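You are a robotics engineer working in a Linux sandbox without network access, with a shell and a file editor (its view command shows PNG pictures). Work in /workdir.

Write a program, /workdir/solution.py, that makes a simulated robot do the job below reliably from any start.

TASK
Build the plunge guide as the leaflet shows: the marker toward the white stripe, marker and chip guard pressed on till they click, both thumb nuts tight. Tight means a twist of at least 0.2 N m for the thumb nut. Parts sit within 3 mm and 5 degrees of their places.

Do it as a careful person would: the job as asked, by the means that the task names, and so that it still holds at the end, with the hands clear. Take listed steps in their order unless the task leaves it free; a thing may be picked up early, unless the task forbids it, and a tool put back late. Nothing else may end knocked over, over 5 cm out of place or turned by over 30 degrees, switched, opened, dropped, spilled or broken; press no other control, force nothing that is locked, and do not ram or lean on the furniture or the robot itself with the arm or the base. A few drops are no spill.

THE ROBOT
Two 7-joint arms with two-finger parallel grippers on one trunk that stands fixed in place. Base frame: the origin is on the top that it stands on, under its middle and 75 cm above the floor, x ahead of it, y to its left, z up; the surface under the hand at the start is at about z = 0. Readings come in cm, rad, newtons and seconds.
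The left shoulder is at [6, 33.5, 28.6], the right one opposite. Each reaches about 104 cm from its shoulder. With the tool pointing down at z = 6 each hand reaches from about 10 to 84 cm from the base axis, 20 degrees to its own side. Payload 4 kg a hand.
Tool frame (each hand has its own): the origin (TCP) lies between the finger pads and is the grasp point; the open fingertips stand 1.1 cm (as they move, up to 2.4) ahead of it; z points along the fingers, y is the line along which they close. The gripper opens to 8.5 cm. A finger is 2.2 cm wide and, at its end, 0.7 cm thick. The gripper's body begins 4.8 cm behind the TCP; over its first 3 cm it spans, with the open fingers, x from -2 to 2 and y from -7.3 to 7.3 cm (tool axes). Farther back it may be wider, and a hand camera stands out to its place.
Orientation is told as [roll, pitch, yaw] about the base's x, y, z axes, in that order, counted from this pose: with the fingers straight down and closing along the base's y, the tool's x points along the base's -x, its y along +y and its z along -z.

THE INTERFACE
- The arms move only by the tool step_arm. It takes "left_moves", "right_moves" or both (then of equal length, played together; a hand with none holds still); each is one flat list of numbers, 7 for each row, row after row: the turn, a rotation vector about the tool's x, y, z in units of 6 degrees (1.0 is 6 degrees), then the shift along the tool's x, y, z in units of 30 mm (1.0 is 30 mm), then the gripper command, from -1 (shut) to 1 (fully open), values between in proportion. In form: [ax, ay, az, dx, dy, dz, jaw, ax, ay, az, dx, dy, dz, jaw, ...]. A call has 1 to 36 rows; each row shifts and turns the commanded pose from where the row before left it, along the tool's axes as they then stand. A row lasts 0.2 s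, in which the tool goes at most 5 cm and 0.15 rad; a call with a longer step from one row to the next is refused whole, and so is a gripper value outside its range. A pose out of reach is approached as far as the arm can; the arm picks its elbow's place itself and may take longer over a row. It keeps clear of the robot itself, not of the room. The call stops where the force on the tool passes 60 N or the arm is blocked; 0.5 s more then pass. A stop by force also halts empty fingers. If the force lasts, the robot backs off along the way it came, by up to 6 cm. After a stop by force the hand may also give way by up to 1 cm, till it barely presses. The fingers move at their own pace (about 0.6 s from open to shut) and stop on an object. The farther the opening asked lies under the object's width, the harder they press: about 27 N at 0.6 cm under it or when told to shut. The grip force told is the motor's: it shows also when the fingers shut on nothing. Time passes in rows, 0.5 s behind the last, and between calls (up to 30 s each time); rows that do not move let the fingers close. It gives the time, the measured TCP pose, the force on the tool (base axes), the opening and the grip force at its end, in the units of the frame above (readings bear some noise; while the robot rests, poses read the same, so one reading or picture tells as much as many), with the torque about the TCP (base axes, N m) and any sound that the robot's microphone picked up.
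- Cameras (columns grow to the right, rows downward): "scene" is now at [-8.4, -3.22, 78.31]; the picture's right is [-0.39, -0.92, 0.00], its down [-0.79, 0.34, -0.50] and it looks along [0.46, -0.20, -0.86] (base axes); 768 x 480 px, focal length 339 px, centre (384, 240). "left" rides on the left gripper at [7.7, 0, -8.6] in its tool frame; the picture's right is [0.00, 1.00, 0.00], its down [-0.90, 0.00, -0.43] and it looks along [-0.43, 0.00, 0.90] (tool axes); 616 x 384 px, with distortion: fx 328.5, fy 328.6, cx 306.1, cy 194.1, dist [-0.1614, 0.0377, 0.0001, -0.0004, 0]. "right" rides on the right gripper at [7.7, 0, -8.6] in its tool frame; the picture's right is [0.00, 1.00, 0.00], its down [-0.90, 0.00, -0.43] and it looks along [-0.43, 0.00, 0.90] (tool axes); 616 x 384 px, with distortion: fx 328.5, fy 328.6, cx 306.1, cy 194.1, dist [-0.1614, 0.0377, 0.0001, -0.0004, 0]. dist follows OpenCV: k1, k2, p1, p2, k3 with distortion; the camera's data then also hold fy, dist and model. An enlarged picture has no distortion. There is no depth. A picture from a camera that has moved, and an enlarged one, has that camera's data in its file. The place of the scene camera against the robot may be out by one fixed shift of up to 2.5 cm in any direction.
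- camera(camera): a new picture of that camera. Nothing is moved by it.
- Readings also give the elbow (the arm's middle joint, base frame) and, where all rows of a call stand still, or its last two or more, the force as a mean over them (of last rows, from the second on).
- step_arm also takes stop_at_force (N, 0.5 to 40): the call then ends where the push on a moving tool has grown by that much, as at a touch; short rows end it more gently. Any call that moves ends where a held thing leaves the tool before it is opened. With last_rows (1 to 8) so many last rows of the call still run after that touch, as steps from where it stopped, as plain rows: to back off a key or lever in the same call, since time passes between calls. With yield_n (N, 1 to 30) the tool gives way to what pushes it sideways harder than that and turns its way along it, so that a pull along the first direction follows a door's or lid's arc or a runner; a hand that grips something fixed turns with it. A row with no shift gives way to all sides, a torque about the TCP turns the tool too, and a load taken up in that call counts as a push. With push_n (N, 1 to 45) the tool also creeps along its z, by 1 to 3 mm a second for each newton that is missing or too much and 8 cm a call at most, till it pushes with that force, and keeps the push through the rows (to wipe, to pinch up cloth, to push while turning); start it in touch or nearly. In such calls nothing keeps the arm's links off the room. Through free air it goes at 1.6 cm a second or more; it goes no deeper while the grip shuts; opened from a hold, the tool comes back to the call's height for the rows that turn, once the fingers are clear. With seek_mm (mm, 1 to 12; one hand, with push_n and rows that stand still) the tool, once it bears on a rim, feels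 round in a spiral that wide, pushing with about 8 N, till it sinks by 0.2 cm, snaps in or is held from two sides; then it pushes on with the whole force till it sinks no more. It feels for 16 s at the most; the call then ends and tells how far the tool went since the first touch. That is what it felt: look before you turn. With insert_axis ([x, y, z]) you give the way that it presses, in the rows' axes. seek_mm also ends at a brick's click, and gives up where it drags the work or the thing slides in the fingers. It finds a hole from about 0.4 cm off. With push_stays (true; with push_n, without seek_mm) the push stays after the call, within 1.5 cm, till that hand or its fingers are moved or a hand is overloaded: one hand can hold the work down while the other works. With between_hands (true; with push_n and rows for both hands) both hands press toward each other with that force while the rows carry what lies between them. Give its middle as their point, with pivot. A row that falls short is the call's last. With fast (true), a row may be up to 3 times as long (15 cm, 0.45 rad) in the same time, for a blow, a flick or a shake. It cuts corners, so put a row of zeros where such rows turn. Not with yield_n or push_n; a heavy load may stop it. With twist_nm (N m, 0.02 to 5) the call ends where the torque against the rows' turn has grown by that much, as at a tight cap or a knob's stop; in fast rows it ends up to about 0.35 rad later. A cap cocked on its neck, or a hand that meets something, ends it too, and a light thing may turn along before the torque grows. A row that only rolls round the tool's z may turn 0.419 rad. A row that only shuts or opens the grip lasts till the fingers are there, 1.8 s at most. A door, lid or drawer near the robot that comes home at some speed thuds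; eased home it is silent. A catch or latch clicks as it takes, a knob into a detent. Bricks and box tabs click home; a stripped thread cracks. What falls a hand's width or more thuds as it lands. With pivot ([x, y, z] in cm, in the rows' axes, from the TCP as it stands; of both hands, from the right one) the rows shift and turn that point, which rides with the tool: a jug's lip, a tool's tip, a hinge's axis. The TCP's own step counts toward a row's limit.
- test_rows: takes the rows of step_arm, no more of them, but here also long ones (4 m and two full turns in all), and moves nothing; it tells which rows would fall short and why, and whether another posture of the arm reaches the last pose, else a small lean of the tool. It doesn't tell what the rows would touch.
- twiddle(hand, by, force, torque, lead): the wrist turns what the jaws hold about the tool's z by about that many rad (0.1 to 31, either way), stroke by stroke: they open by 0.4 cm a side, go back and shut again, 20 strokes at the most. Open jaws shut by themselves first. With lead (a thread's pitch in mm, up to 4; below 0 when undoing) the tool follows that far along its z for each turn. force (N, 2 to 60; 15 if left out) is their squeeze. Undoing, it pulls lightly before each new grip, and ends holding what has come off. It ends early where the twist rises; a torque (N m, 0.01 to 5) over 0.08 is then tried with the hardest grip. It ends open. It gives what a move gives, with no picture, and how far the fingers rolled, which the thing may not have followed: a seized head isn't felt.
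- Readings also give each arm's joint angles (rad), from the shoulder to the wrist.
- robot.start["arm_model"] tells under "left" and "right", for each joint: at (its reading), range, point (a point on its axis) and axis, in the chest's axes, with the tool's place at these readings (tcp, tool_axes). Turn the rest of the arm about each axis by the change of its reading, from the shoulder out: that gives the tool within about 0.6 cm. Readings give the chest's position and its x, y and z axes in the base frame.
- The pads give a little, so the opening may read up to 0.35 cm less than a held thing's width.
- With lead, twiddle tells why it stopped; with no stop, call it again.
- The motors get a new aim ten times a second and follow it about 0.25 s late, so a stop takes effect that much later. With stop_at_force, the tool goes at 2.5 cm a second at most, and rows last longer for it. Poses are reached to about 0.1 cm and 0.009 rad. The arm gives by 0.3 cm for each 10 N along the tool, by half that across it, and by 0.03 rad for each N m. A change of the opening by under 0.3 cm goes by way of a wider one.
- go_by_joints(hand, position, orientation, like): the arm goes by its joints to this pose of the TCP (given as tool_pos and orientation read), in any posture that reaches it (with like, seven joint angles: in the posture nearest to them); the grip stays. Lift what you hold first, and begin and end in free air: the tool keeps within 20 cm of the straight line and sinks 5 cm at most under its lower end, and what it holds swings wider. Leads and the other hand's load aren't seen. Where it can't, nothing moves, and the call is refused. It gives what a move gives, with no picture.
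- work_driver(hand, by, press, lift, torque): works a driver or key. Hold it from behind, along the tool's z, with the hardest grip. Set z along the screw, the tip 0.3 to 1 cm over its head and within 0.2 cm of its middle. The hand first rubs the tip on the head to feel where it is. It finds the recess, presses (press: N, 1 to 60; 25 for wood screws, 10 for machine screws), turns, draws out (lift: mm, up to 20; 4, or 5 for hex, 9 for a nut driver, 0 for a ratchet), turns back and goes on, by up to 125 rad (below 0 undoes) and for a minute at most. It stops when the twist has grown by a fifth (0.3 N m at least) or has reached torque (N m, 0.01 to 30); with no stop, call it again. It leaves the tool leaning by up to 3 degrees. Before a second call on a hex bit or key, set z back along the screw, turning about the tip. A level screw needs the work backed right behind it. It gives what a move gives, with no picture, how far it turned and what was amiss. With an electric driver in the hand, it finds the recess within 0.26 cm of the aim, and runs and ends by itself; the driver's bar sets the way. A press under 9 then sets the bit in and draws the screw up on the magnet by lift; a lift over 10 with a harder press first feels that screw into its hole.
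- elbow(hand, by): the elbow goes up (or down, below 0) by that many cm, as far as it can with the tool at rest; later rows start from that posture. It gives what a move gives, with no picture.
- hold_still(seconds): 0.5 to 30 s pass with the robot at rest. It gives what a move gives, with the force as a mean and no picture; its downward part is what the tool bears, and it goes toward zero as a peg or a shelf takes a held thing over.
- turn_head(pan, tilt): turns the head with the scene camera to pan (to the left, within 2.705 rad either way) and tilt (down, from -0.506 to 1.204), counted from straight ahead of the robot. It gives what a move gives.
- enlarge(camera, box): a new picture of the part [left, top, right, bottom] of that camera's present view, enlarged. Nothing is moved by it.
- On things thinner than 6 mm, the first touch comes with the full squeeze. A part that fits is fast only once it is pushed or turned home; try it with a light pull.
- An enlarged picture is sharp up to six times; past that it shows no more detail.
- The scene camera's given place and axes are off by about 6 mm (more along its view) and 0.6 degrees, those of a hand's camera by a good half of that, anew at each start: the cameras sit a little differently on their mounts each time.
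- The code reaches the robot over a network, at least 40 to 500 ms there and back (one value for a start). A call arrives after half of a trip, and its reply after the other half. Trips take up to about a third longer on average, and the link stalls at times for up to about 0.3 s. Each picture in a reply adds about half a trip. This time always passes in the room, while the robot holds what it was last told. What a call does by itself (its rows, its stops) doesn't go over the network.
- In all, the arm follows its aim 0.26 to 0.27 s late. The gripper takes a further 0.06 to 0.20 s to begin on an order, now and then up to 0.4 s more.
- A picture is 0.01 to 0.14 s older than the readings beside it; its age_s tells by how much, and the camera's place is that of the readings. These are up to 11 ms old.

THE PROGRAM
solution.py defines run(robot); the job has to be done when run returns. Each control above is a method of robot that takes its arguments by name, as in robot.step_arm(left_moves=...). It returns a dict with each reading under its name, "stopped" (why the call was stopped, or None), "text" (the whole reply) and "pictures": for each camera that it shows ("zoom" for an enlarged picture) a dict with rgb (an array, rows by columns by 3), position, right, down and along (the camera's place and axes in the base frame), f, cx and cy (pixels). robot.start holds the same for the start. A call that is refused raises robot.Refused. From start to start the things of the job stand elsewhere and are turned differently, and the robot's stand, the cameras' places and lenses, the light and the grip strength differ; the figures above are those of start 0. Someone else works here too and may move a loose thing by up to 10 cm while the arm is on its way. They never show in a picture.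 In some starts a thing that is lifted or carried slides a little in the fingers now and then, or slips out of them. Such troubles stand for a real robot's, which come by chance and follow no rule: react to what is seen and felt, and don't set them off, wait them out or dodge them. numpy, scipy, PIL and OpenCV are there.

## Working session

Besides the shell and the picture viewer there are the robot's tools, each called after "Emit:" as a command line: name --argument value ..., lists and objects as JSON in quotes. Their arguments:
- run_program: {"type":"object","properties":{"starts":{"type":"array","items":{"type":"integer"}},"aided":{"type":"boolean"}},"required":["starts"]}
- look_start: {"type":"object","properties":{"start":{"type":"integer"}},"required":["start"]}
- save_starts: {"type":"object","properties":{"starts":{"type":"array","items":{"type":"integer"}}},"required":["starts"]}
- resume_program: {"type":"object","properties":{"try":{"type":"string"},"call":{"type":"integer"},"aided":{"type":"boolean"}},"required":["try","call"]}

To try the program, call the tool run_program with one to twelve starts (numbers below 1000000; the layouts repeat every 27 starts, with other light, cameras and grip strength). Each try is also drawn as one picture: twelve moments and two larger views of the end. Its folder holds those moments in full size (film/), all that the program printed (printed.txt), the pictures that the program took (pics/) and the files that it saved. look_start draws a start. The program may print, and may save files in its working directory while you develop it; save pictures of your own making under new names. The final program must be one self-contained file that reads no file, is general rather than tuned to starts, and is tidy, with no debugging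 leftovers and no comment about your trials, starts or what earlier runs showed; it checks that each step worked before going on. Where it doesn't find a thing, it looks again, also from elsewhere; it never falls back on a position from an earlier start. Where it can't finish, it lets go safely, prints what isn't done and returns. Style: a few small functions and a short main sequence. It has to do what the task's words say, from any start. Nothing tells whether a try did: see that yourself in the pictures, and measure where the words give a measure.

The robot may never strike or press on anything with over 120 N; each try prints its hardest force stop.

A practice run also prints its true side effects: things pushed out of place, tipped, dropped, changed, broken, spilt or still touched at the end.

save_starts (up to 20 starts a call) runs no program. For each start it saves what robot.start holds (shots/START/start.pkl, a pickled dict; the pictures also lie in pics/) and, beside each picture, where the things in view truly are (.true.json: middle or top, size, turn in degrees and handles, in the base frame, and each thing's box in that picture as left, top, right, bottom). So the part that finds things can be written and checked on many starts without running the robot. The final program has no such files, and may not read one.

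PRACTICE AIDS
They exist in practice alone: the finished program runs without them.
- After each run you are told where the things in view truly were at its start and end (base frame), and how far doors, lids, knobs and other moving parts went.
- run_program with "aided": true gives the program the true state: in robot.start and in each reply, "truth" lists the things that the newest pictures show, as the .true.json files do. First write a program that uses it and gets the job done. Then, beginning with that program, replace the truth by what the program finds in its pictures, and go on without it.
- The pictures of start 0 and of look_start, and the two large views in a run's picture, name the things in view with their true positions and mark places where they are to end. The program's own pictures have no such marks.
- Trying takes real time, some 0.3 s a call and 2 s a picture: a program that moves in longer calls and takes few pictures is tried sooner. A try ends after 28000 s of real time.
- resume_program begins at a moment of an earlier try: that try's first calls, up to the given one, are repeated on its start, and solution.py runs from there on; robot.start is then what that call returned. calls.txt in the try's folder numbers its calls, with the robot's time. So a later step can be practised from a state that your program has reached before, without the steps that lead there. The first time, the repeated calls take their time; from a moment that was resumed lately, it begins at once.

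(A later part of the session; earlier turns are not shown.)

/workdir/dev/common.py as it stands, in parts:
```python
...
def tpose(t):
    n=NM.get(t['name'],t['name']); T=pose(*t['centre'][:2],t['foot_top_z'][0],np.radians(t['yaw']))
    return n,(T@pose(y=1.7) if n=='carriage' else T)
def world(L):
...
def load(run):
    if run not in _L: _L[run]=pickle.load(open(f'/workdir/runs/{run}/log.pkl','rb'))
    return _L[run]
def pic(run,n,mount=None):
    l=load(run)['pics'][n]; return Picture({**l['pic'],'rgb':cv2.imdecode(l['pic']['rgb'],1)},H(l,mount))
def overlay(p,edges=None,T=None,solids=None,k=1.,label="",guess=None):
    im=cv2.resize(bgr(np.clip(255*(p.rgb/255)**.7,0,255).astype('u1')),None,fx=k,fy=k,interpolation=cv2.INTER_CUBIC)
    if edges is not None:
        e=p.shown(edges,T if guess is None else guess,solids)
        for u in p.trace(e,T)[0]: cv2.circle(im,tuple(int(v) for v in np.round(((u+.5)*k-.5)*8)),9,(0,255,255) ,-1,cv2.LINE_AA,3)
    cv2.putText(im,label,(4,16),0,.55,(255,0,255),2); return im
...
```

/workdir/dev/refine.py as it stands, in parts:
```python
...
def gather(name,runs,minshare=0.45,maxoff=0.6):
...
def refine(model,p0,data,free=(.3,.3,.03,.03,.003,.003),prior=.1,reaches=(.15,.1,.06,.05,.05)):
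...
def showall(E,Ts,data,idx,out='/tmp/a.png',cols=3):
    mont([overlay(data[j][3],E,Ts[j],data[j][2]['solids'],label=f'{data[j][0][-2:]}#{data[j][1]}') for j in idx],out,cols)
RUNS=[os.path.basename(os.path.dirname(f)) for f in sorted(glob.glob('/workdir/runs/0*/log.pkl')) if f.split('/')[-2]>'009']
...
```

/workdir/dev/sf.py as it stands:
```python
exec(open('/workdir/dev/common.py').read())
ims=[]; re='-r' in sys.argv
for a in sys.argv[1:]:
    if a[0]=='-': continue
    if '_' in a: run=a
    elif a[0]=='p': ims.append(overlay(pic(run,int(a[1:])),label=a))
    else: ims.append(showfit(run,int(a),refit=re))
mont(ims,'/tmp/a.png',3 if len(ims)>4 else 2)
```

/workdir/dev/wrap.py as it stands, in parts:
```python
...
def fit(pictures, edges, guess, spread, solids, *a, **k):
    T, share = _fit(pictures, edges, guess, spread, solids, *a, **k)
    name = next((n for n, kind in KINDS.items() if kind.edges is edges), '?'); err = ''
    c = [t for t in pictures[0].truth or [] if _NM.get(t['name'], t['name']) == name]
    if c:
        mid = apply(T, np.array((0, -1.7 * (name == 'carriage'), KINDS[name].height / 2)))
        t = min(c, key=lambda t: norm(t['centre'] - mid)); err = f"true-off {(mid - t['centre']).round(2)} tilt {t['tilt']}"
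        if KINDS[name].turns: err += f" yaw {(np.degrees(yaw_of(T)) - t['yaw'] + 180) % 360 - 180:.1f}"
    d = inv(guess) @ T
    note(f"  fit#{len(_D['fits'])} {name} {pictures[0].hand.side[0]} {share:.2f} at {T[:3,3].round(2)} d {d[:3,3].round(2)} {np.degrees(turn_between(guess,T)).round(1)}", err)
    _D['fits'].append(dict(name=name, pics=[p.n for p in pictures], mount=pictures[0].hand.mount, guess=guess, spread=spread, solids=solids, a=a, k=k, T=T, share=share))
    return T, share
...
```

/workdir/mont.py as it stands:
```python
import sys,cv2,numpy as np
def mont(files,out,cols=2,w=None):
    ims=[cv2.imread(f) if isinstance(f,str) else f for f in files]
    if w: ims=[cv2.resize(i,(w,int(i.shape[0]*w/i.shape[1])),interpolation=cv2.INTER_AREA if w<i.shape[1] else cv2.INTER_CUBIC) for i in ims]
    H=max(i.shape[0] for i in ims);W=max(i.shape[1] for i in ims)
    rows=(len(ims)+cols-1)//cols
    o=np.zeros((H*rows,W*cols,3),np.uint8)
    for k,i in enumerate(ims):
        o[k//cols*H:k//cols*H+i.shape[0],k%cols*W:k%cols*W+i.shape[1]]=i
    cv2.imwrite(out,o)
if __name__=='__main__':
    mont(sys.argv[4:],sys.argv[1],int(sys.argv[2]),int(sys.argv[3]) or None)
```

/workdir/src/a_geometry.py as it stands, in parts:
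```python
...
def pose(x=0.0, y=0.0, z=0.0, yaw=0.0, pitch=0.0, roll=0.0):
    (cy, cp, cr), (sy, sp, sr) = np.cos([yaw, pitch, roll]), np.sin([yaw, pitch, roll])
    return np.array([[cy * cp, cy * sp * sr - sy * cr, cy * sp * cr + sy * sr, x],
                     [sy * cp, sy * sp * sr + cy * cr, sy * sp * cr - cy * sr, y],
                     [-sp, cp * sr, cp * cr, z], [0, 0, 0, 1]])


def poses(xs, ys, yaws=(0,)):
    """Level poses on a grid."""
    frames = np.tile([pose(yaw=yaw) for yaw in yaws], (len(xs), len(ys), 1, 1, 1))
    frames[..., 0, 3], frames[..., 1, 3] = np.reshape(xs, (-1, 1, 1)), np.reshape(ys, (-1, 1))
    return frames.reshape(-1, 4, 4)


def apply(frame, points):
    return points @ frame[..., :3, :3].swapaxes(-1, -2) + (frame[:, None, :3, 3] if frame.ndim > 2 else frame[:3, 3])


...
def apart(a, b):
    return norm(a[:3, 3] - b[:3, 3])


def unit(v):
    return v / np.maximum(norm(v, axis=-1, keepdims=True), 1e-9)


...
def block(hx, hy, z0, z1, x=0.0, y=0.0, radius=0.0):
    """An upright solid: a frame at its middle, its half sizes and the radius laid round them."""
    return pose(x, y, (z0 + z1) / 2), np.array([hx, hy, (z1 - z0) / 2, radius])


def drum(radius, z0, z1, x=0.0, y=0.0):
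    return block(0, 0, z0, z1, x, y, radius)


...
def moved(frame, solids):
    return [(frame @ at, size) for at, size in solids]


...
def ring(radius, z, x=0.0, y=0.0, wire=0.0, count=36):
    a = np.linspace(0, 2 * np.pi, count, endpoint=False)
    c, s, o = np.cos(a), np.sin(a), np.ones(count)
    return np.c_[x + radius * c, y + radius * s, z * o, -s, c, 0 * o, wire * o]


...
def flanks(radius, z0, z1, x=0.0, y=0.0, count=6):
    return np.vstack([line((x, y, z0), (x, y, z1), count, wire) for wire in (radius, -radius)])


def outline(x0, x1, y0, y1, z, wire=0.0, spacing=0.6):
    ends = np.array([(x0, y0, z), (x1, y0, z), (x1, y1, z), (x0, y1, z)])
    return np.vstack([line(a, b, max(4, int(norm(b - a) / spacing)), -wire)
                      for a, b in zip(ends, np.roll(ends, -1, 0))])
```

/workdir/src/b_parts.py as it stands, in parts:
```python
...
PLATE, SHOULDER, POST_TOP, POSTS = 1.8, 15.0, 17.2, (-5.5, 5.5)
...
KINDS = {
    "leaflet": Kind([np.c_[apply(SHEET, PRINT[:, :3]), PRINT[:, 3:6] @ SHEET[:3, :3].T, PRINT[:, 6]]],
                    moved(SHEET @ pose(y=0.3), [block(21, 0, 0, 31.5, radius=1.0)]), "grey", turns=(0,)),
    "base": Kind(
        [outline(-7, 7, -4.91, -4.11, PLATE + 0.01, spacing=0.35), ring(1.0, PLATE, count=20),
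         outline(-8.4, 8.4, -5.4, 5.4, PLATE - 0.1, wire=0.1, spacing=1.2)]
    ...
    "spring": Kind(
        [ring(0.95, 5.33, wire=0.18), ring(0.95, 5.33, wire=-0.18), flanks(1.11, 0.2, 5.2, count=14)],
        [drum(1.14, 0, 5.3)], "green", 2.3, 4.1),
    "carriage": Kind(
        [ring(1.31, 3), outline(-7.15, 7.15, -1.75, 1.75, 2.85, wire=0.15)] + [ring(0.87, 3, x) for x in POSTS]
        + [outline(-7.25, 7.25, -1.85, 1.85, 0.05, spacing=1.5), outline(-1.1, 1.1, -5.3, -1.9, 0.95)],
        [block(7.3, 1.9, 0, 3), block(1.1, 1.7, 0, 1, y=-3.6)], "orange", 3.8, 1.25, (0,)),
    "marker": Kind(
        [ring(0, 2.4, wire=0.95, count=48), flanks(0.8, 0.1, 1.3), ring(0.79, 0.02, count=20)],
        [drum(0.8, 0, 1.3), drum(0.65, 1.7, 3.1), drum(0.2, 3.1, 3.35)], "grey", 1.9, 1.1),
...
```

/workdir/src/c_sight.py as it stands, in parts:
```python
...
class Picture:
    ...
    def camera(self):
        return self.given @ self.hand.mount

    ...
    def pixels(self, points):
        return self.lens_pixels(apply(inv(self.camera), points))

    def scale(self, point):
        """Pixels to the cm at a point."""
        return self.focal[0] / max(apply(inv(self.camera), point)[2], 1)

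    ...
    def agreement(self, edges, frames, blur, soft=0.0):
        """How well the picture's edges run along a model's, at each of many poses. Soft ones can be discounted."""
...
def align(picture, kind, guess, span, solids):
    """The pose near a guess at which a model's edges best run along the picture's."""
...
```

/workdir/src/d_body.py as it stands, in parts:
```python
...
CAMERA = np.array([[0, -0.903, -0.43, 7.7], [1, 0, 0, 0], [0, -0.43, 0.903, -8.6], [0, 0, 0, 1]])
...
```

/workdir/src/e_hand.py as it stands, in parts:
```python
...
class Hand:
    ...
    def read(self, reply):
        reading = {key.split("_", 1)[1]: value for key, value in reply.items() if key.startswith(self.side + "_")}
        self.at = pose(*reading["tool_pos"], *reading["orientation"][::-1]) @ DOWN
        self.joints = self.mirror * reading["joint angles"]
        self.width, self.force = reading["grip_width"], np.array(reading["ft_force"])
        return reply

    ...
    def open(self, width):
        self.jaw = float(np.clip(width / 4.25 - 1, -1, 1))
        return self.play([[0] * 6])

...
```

View /tmp/a.png

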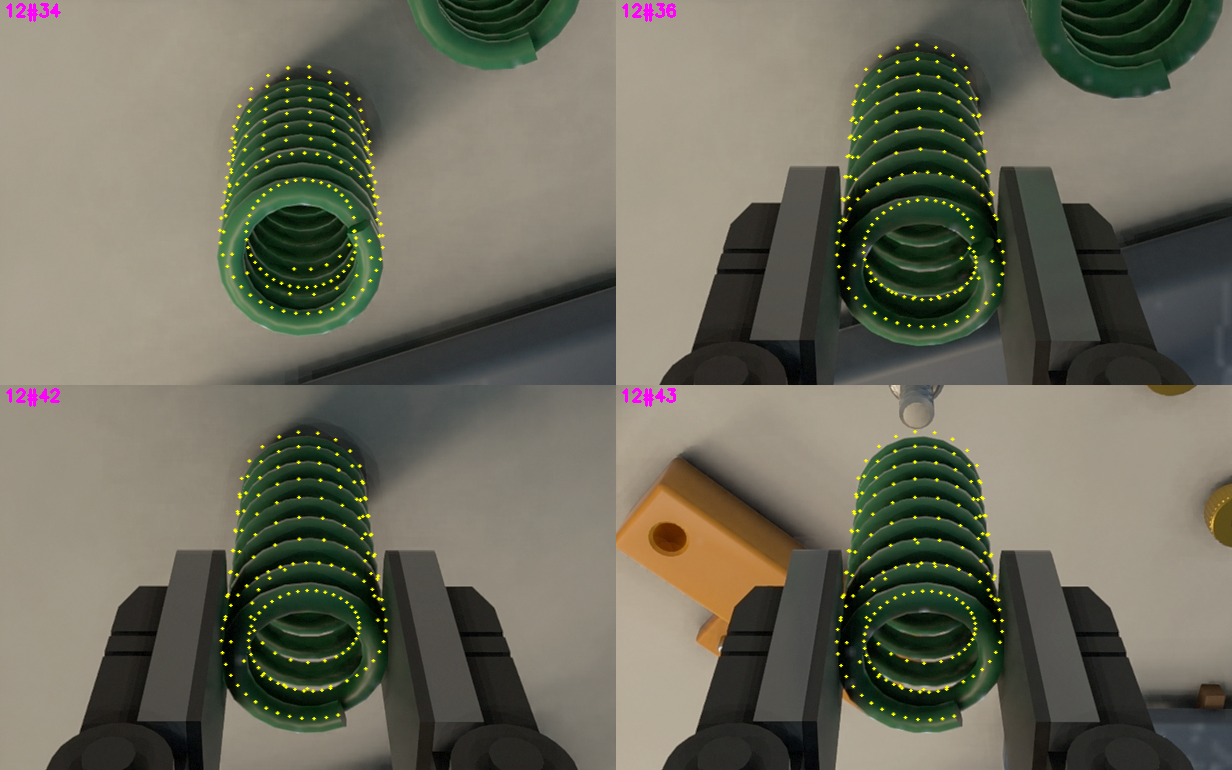

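```bash
cd /workdir && cat > /tmp/r2.py <<'E'
exec(open('/workdir/dev/refine.py').read())
d=gather('spring',RUNS)
def coil(R,top,pitch,w,t0,t1,n=20):
    a=-(np.arange(int(t0*n),int(t1*n))+.5)*2*np.pi/n; c,s=np.cos(a),np.sin(a)
    return np.c_[R*c,R*s,top-abs(a)*pitch/2/np.pi,unit(np.c_[-s,c,0*a+pitch/2/np.pi/R]),np.full(len(a),w)]
ends={34:(355,228),36:(365,247),37:(367,247),42:(342,330),43:(342,330)}
d=[x for x in d if x[0]=='010_start12' and x[1] in ends]
for run,i,f,p in d:
    g=f['guess'] if i!=34 else f['T']; g=pose(*g[:3,3]); a=np.arange(72)*np.pi/36
    k=norm(p.pixels(apply(g,np.c_[.96*np.cos(a),.96*np.sin(a),0*a+5.32]))-ends[i],axis=1).argmin(); g=g@pose(yaw=a[k]); f['solids']=moved(g,[drum(1.05,0,4.7)])
    top=np.vstack([coil(.95,5.32,.65,w,0,1,40) for w in (.19,-.19)])
    fr=g@poses(np.linspace(-.6,.6,31),np.linspace(-.6,.6,31)); f['T']=fr[p.agreement(top,fr,2,.8).argmax()]; print(i,(inv(g)@f['T'])[:2,3], f['T'][:3,3],[t['centre'] for t in load(run)['pics'][f['pics'][0]]['truth'] if 'spring' in t['name']])
for pitch in (.6,.65,.7,.75):
    m=lambda R,top,pitch,w: [coil(R,top,pitch,w,1,7),coil(R,top,pitch,-w,1,7),coil(R,top,pitch,w,0,1,40),coil(R,top,pitch,-w,0,1,40)]
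    E,Ts=refine(m,dict(R=.96,top=5.32,pitch=pitch,w=.18),d,free=(.3,.3,.02,.02,.003,.003),reaches=(.08,.06,.05,.05))
    if pitch==.7: showall(E,Ts,d,[0,1,3,4],cols=2)
E
python3 /tmp/r2.py
```

```text
34 [-0.12 -0.28] [26.776 15.896  0.   ] [[30.9, 18.1, 2.8], [26.8, 16.0, 2.8]]
36 [-0.16 -0.28] [26.771 15.83   0.   ] [[30.9, 18.1, 2.8], [26.8, 15.9, 2.8]]
37 [-0.2  -0.28] [25.834  8.34  20.1  ] [[30.9, 18.1, 2.8], [25.9, 8.4, 22.8]]
42 [ 0.2  -0.12] [30.872 18.084  0.   ] [[30.9, 18.1, 2.8], [26.0, 8.6, 4.6]]
43 [ 0.16 -0.08] [24.076 -2.39  20.24 ] [[24.1, -2.4, 22.9], [26.0, 8.6, 4.6]]
5 views {'R': (0.947, 0.007), 'top': (5.286, 0.072), 'pitch': (0.596, 0.007), 'w': (0.187, 0.003)}
share [0.94 0.9  0.91 0.88 0.88] 
groups [0.74, 0.85, 0.97, 0.94]
5 views {'R': (0.945, 0.007), 'top': (5.297, 0.072), 'pitch': (0.631, 0.008), 'w': (0.188, 0.003)}
share [0.94 0.89 0.95 0.84 0.83] 
groups [0.73, 0.81, 0.96, 0.94]
5 views {'R': (0.945, 0.007), 'top': (5.303, 0.072), 'pitch': (0.709, 0.009), 'w': (0.191, 0.003)}
share [0.93 0.83 0.81 0.8  0.82] 
groups [0.82, 0.79, 0.93, 0.82]
5 views {'R': (0.943, 0.007), 'top': (5.327, 0.073), 'pitch': (0.75, 0.009), 'w': (0.19, 0.003)}
share [0.93 0.83 0.9  0.78 0.8 ] 
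groups [1.0, 0.81, 0.88, 0.84]
```

View /tmp/a.png

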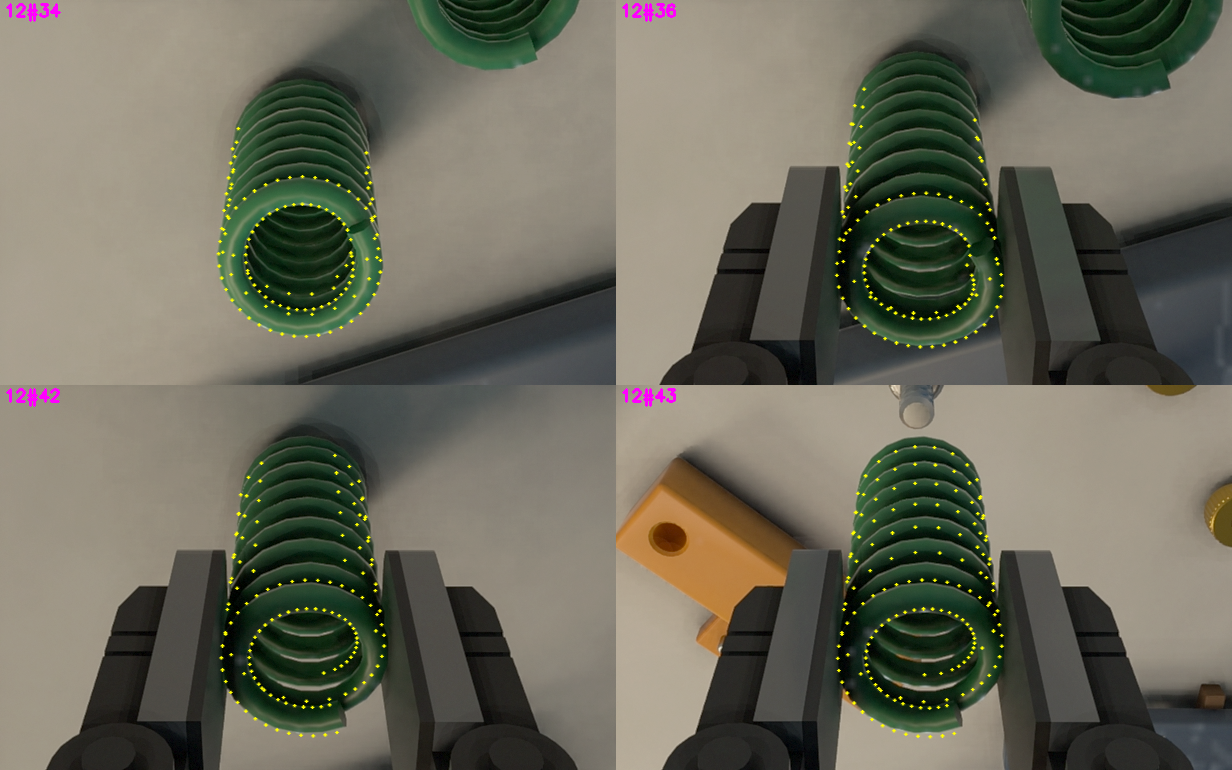

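```bash
cd /workdir && python3 - <<'E'
s=open('/tmp/r2.py').read()
s=s.replace("def coil(R,top,pitch,w,t0,t1,n=20):","def coil(R,top,pitch,w,t0,t1,n=20,p0=.4):").replace("top-abs(a)*pitch/2/np.pi","top-np.minimum(abs(a)/2/np.pi,1)*p0-np.maximum(abs(a)/2/np.pi-1,0)*pitch")
s=s.replace("print(i,(inv","f['solids']=moved(f['T'],[drum(1.02,0,5.)]); print(i,(inv")
s=s.replace("m=lambda R,top,pitch,w: [coil(R,top,pitch,w,1,7),coil(R,top,pitch,-w,1,7),coil(R,top,pitch,w,0,1,40),coil(R,top,pitch,-w,0,1,40)]","m=lambda R,top,pitch,w,p0: [coil(R,top,pitch,-w,1,7,p0=p0),coil(R,top,pitch,w,0,1,40,p0),coil(R,top,pitch,-w,0,1,40,p0)]").replace("w=.18)","w=.18,p0=.4)").replace("(.6,.65,.7,.75)","(.6,.65,.7,.75,.8)").replace('pitch==.7','pitch==.75')
open('/tmp/r2.py','w').write(s)
E
python3 /tmp/r2.py
```

```text
34 [-0.12 -0.24] [26.783 15.936  0.   ] [[30.9, 18.1, 2.8], [26.8, 16.0, 2.8]]
36 [-0.12 -0.2 ] [26.818 15.906  0.   ] [[30.9, 18.1, 2.8], [26.8, 15.9, 2.8]]
37 [-0.16 -0.2 ] [25.874  8.42  20.1  ] [[30.9, 18.1, 2.8], [25.9, 8.4, 22.8]]
42 [ 0.16 -0.08] [30.912 18.124  0.   ] [[30.9, 18.1, 2.8], [26.0, 8.6, 4.6]]
43 [ 0.12 -0.04] [24.112 -2.347 20.24 ] [[24.1, -2.4, 22.9], [26.0, 8.6, 4.6]]
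5 views {'R': (0.96, 0.007), 'top': (5.301, 0.069), 'pitch': (0.632, 0.007), 'w': (0.185, 0.003), 'p0': (0.348, 0.021)}
share [0.95 0.93 0.92 0.93 0.95] 
groups [0.88, 0.99, 0.98]
5 views {'R': (0.962, 0.007), 'top': (5.287, 0.069), 'pitch': (0.647, 0.007), 'w': (0.186, 0.003), 'p0': (0.339, 0.021)}
share [0.93 0.96 0.93 0.92 0.94] 
groups [0.88, 0.99, 0.98]
5 views {'R': (0.959, 0.007), 'top': (5.302, 0.069), 'pitch': (0.678, 0.008), 'w': (0.184, 0.003), 'p0': (0.334, 0.021)}
share [0.91 0.9  0.9  0.91 0.88] 
groups [0.82, 0.99, 0.98]
5 views {'R': (0.96, 0.007), 'top': (5.303, 0.07), 'pitch': (0.761, 0.008), 'w': (0.185, 0.003), 'p0': (0.326, 0.021)}
share [0.91 0.87 0.88 0.9  0.88] 
groups [0.79, 0.99, 0.98]
5 views {'R': (0.958, 0.007), 'top': (5.318, 0.069), 'pitch': (0.804, 0.008), 'w': (0.184, 0.003), 'p0': (0.339, 0.021)}
share [0.91 0.91 0.9  0.88 0.91] 
groups [0.82, 0.99, 0.98]
```

View /tmp/a.png

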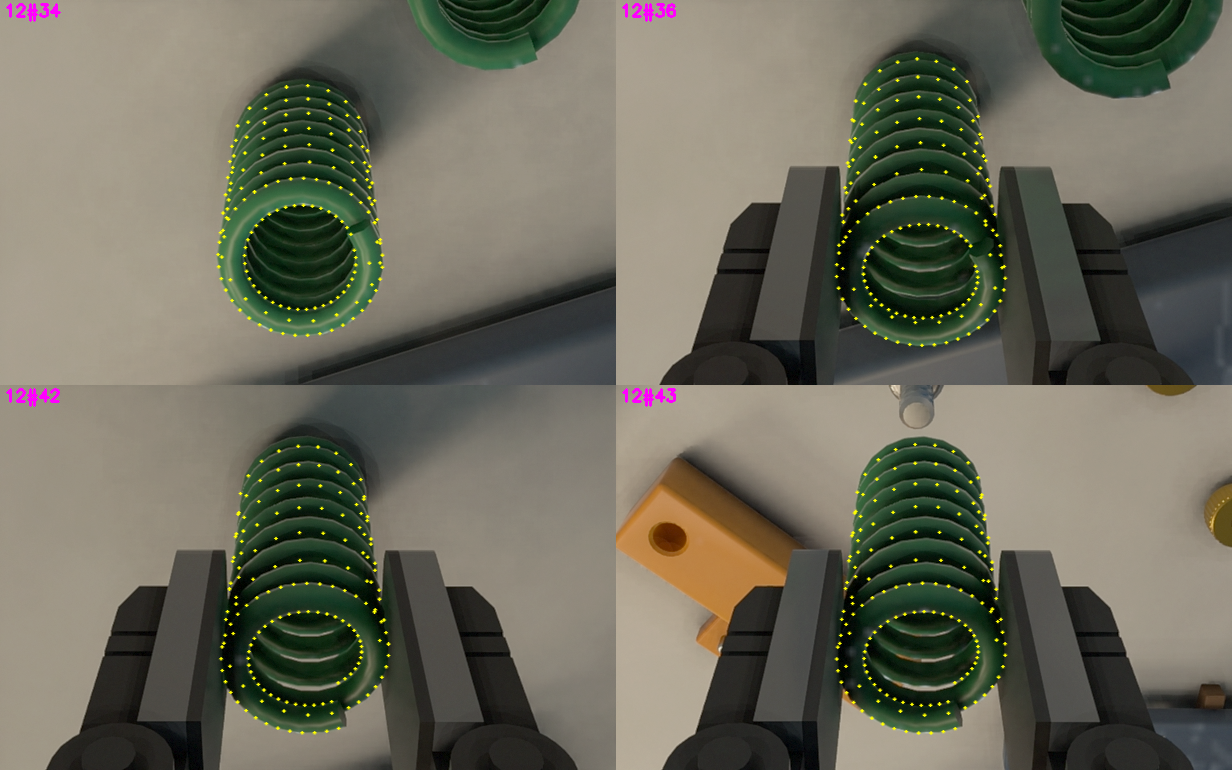

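```bash
cd /workdir && python3 - <<'E'
exec(open('/workdir/dev/refine.py').read())
d=gather('marker',RUNS,0.2,1.0); ims=[]
for run,i,f,p in d[:6]:
    T=[tpose(t)[1] for t in load(run)['pics'][f['pics'][0]]['truth'] if 'marker' in t['name']][0]
    im=overlay(p,KINDS['marker'].edges,T,moved(T,KINDS['marker'].solids),k=3,label=str(i)); u=(p.pixels(apply(T,np.array((0,0,1.7))))*3).astype(int)
    im=cv2.copyMakeBorder(im,250,250,250,250,0); ims.append(im[u[1]:u[1]+500,u[0]:u[0]+500]); print(run,i,p.camera[:3,3]-T[:3,3])
mont(ims,'/tmp/a.png',3)
E
```

```text
009_start12 18 [20.258 20.887 51.49 ]
009_start5 18 [10.396 51.062 52.366]
010_start12 19 [20.229 21.086 51.519]
010_start5 20 [10.832 50.408 52.172]
```

View /tmp/a.png

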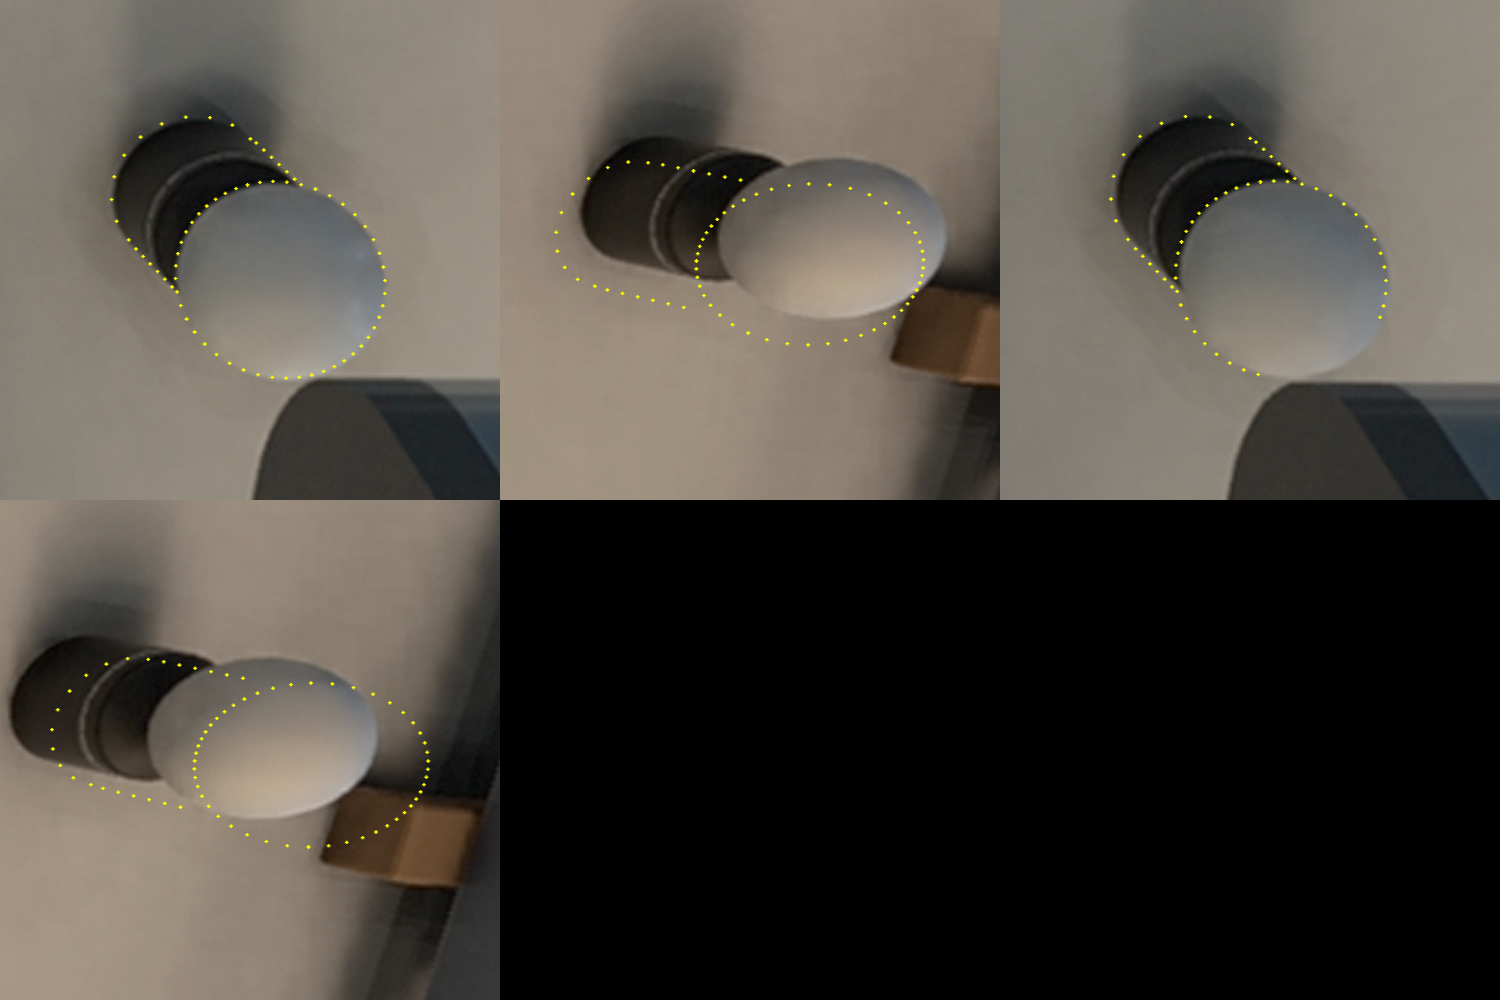

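```bash
cd /workdir && python3 - <<'E'
import re
s=open('src/b_parts.py').read()
s=s.replace('''[ring(0.95, 5.33, wire=0.18), ring(0.95, 5.33, wire=-0.18), flanks(1.11, 0.2, 5.2, count=14)],
        [drum(1.14, 0, 5.3)]''','''[ring(0.96, 5.15, wire=0.185), ring(0.96, 5.15, wire=-0.185), ring(0.96, 0.35, wire=-0.185),
         flanks(1.12, 0.3, 5.1, count=14)],
        [drum(1.12, 0, 5.15)]''')
s=s.replace('''[ring(1.31, 3), outline(-7.15, 7.15, -1.75, 1.75, 2.85, wire=0.15)] + [ring(0.87, 3, x) for x in POSTS]
        + [outline(-7.25, 7.25, -1.85, 1.85, 0.05, spacing=1.5), outline(-1.1, 1.1, -5.3, -1.9, 0.95)],
        [block(7.3, 1.9, 0, 3), block(1.1, 1.7, 0, 1, y=-3.6)], "orange", 3.8,''','''[ring(1.3, 3), outline(-7.1, 7.1, -1.77, 1.77, 2.84, wire=0.16)] + [ring(0.865, 3, x) for x in POSTS]
        + [outline(-7.26, 7.26, -1.94, 1.94, 0.1, spacing=1.5), outline(-1.08, 1.08, -5.18, -1.9, 1.0)],
        [block(7.28, 1.96, 0, 3), block(1.1, 1.6, 0, 1, y=-3.6)], "orange", 4.0,''')
s=s.replace("[ring(0, 2.4, wire=0.95, count=48), flanks(0.8, 0.1, 1.3), ring(0.79, 0.02, count=20)]","[ring(0, 2.42, wire=0.95), flanks(0.8, 0.1, 1.3), ring(0.79, 0.02), ring(0.76, 1.3)]")
open('src/b_parts.py','w').write(s)
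E
sed -i 's/1\.7 \* (name/1.6 * (name/; s/KINDS\[name\].height \/ 2/{"spring": 2.75}.get(name, KINDS[name].height \/ 2)/' dev/wrap.py; sed -i 's/pose(y=1.7)/pose(y=1.6)/' dev/common.py
cat > /tmp/r3.py <<'E'
exec(open('/workdir/dev/refine.py').read())
rng=np.random.default_rng(0)
for name in sys.argv[1:]:
  k=KINDS[name]; out=[]
  for run,i,f,p in gather(name,RUNS,0.2,1.0):
    if f['spread'][0]!=.4: continue
    T=min((tpose(t)[1] for t in load(run)['pics'][f['pics'][0]]['truth'] if tpose(t)[0]==name),key=lambda t:apart(t,f['T']))
    g=f['guess']@pose(*rng.uniform(-.3,.3,2)); so=f['solids'][:-len(k.solids)]
    g=align(p,k,g,.6,so+moved(g,k.solids)); R,sh=fit([p],k.edges,g,f['spread'],so+moved(g,k.solids))
    print(name,run,i,round(sh,2),(R-T)[:2,3].round(2),round(p.scale(T[:3,3])))
E
python3 /tmp/r3.py marker spring bridge stand | sed 's/_start/:/' | column -c 200
```

```text
bash: column: command not found
```

```bash
cd /workdir && python3 /tmp/r3.py marker spring bridge stand | sed 's/_start/:/' | paste - - -
```

```text
marker 009:12 18 0.81 [-0.02 -0.01] 33	marker 009:5 18 0.82 [ 0.32 -0.17] 27	marker 010:12 19 0.78 [ 0.01 -0.04] 33
marker 010:5 20 0.78 [0.31 0.66] 27	spring 009:12 13 0.95 [ 0.01 -0.05] 36	spring 009:12 14 0.94 [0.03 0.04] 37
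spring 009:5 13 0.82 [ 0.36 -0.21] 34	spring 009:5 14 0.9 [ 0.21 -0.17] 36	spring 010:12 13 0.94 [ 0.03 -0.02] 36
spring 010:12 14 0.96 [0.05 0.07] 37	spring 010:12 34 0.92 [ 0.01 -0.04] 58	spring 010:12 35 0.91 [0.08 0.08] 53
spring 010:12 40 0.94 [ 0.   -0.01] 58	spring 010:12 41 0.84 [0.04 0.05] 53	spring 010:5 13 0.91 [ 0.12 -0.11] 35
spring 010:5 14 0.96 [ 0.09 -0.03] 36	bridge 009:12 10 0.75 [-0.06  0.08] 23	bridge 009:5 10 0.8 [-0.12  0.01] 22
bridge 010:12 10 0.78 [-0.02  0.05] 23	bridge 010:5 10 0.83 [-0.13  0.03] 22	stand 009:12 15 0.76 [ 0.02 -0.03] 35
stand 009:5 15 0.81 [ 0.15 -0.35] 37	stand 010:12 15 0.79 [ 0.05 -0.05] 36	stand 010:5 15 0.61 [ 0.03 -0.25] 37
stand 010:5 16 0.73 [ 0.39 -0.09] 28		
```

```bash
cd /workdir && python3 dev/sf.py -r 010_start12 10 15 010_start5 10 15
```

```text
(no output)
```

View /tmp/a.png

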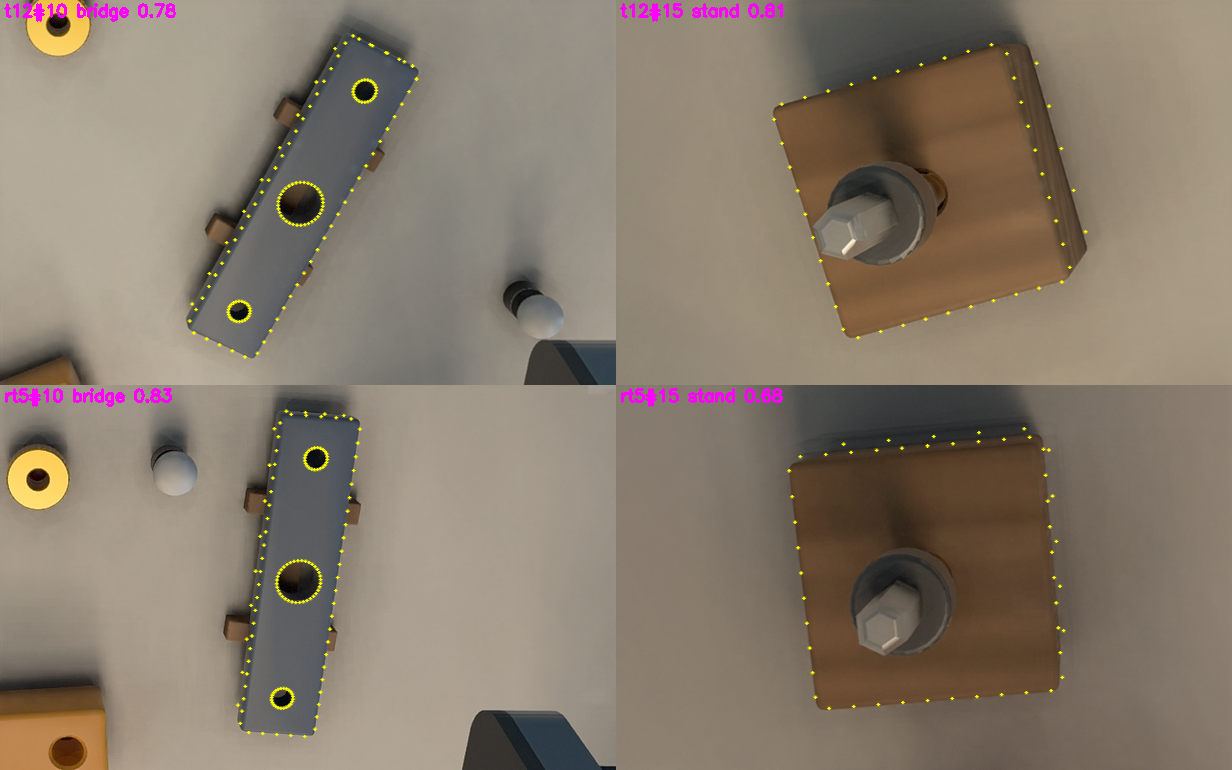

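```bash
cd /workdir && python3 - <<'E'
exec(open('/workdir/dev/common.py').read())
run='010_start12'; D=load(run); last=None
for n,l in enumerate(D['pics']):
    if l['side']!='right': continue
    p=pic(run,n); E=inv(l['at'])@p.given@inv(CAMERA)
    row=np.r_[E[:3,3],Rotation.from_matrix(E[:3,:3]).as_rotvec()*10].round(3)
    if last is None or abs(row-last).max()>.002: print(n,l['call'],D['calls'][l['call']-2][0][:6],l['at'][:3,3].round(0),row)
    last=row
print(D['pics'][5]['pic'].keys(), D['pics'][5]['pic']['position'], D['pics'][5]['pic']['along'])
print([ (c[0][:4],c[2]['right_tool_pos'],c[2]['right_orientation']) for c in D['calls'][46:58]])
E
```

```text
1 0 go_by_ [45. -9. 26.] [-0.055 -0.041  0.055 -0.01  -0.018 -0.   ]
3 8 go_by_ [ 31. -22.  42.] [-0.026  0.057  0.061  0.005  0.004  0.003]
8 18 go_by_ [25.  3. 30.] [-0.042 -0.013  0.047 -0.021 -0.002  0.008]
9 20 go_by_ [25.  3. 30.] [-0.052  0.019  0.059 -0.005  0.005 -0.004]
10 22 go_by_ [25.  3. 30.] [0.008 0.04  0.067 0.011 0.004 0.004]
12 27 go_by_ [ 34. -19.  42.] [-0.025  0.032  0.048  0.     0.002  0.009]
13 28 camera [ 34. -19.  42.] [-0.014  0.064  0.028  0.004 -0.001  0.015]
14 29 enlarg [ 34. -19.  42.] [-0.008  0.066  0.038  0.002 -0.003  0.015]
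28 47 step_a [15. 14. 12.] [-0.021  0.012  0.066 -0.012  0.014  0.001]
29 59 step_a [15. 14.  4.] [-0.057  0.018  0.08  -0.009  0.017 -0.012]
31 64 go_by_ [25.  3. 26.] [-0.005  0.005  0.09  -0.     0.001  0.018]
32 65 enlarg [25.  3. 26.] [ 0.008 -0.021  0.091  0.006  0.002  0.022]
33 75 step_a [25.  3. 22.] [-0.03   0.011  0.111  0.001  0.009 -0.001]
34 79 step_a [23. 25. 12.] [-0.062  0.039  0.104 -0.003  0.007 -0.002]
35 91 step_a [23. 25.  3.] [-0.043  0.037  0.088 -0.006  0.006 -0.002]
37 96 go_by_ [25.  3. 26.] [-0.024  0.022  0.06  -0.001  0.015 -0.004]
38 97 enlarg [25.  3. 26.] [-0.004  0.019  0.065  0.002  0.022 -0.008]
39 110 step_a [25.  3. 22.] [-0.019  0.024  0.067  0.001  0.023  0.004]
40 115 step_a [27. 16. 14.] [-0.04   0.02   0.086 -0.02   0.008  0.   ]
41 125 step_a [27. 16.  7.] [-0.03   0.04   0.074 -0.003  0.007 -0.006]
43 131 step_a [26.  9. 27.] [-0.061  0.003  0.097 -0.005  0.003  0.008]
44 132 enlarg [26.  9. 27.] [-0.072  0.007  0.115 -0.005  0.001  0.008]
45 143 step_a [26.  9. 22.] [-0.024  0.027  0.085  0.001  0.016  0.006]
46 147 step_a [31. 18. 15.] [-0.09   0.045  0.111 -0.008  0.006  0.001]
47 159 step_a [31. 18.  6.] [-0.043  0.06   0.053 -0.007  0.018 -0.006]
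49 164 go_by_ [24. -2. 27.] [-0.037  0.045  0.113 -0.013  0.     0.003]
50 165 enlarg [24. -2. 27.] [-0.018  0.039  0.114 -0.014  0.001  0.001]
51 173 step_a [24. -2. 22.] [-0.009 -0.     0.072 -0.02  -0.002 -0.   ]
58 209 go_by_ [32. 19. 11.] [-0.039  0.039  0.067  0.     0.007 -0.001]
dict_keys(['position', 'right', 'down', 'along', 'f', 'cx', 'cy', 'age_s', 'rgb']) [32.84  5.98 38.59] [-0.406 -0.145 -0.902]Traceback (most recent call last):
  File "<stdin>", line 10, in <module>
KeyError: 'right_tool_pos'
```

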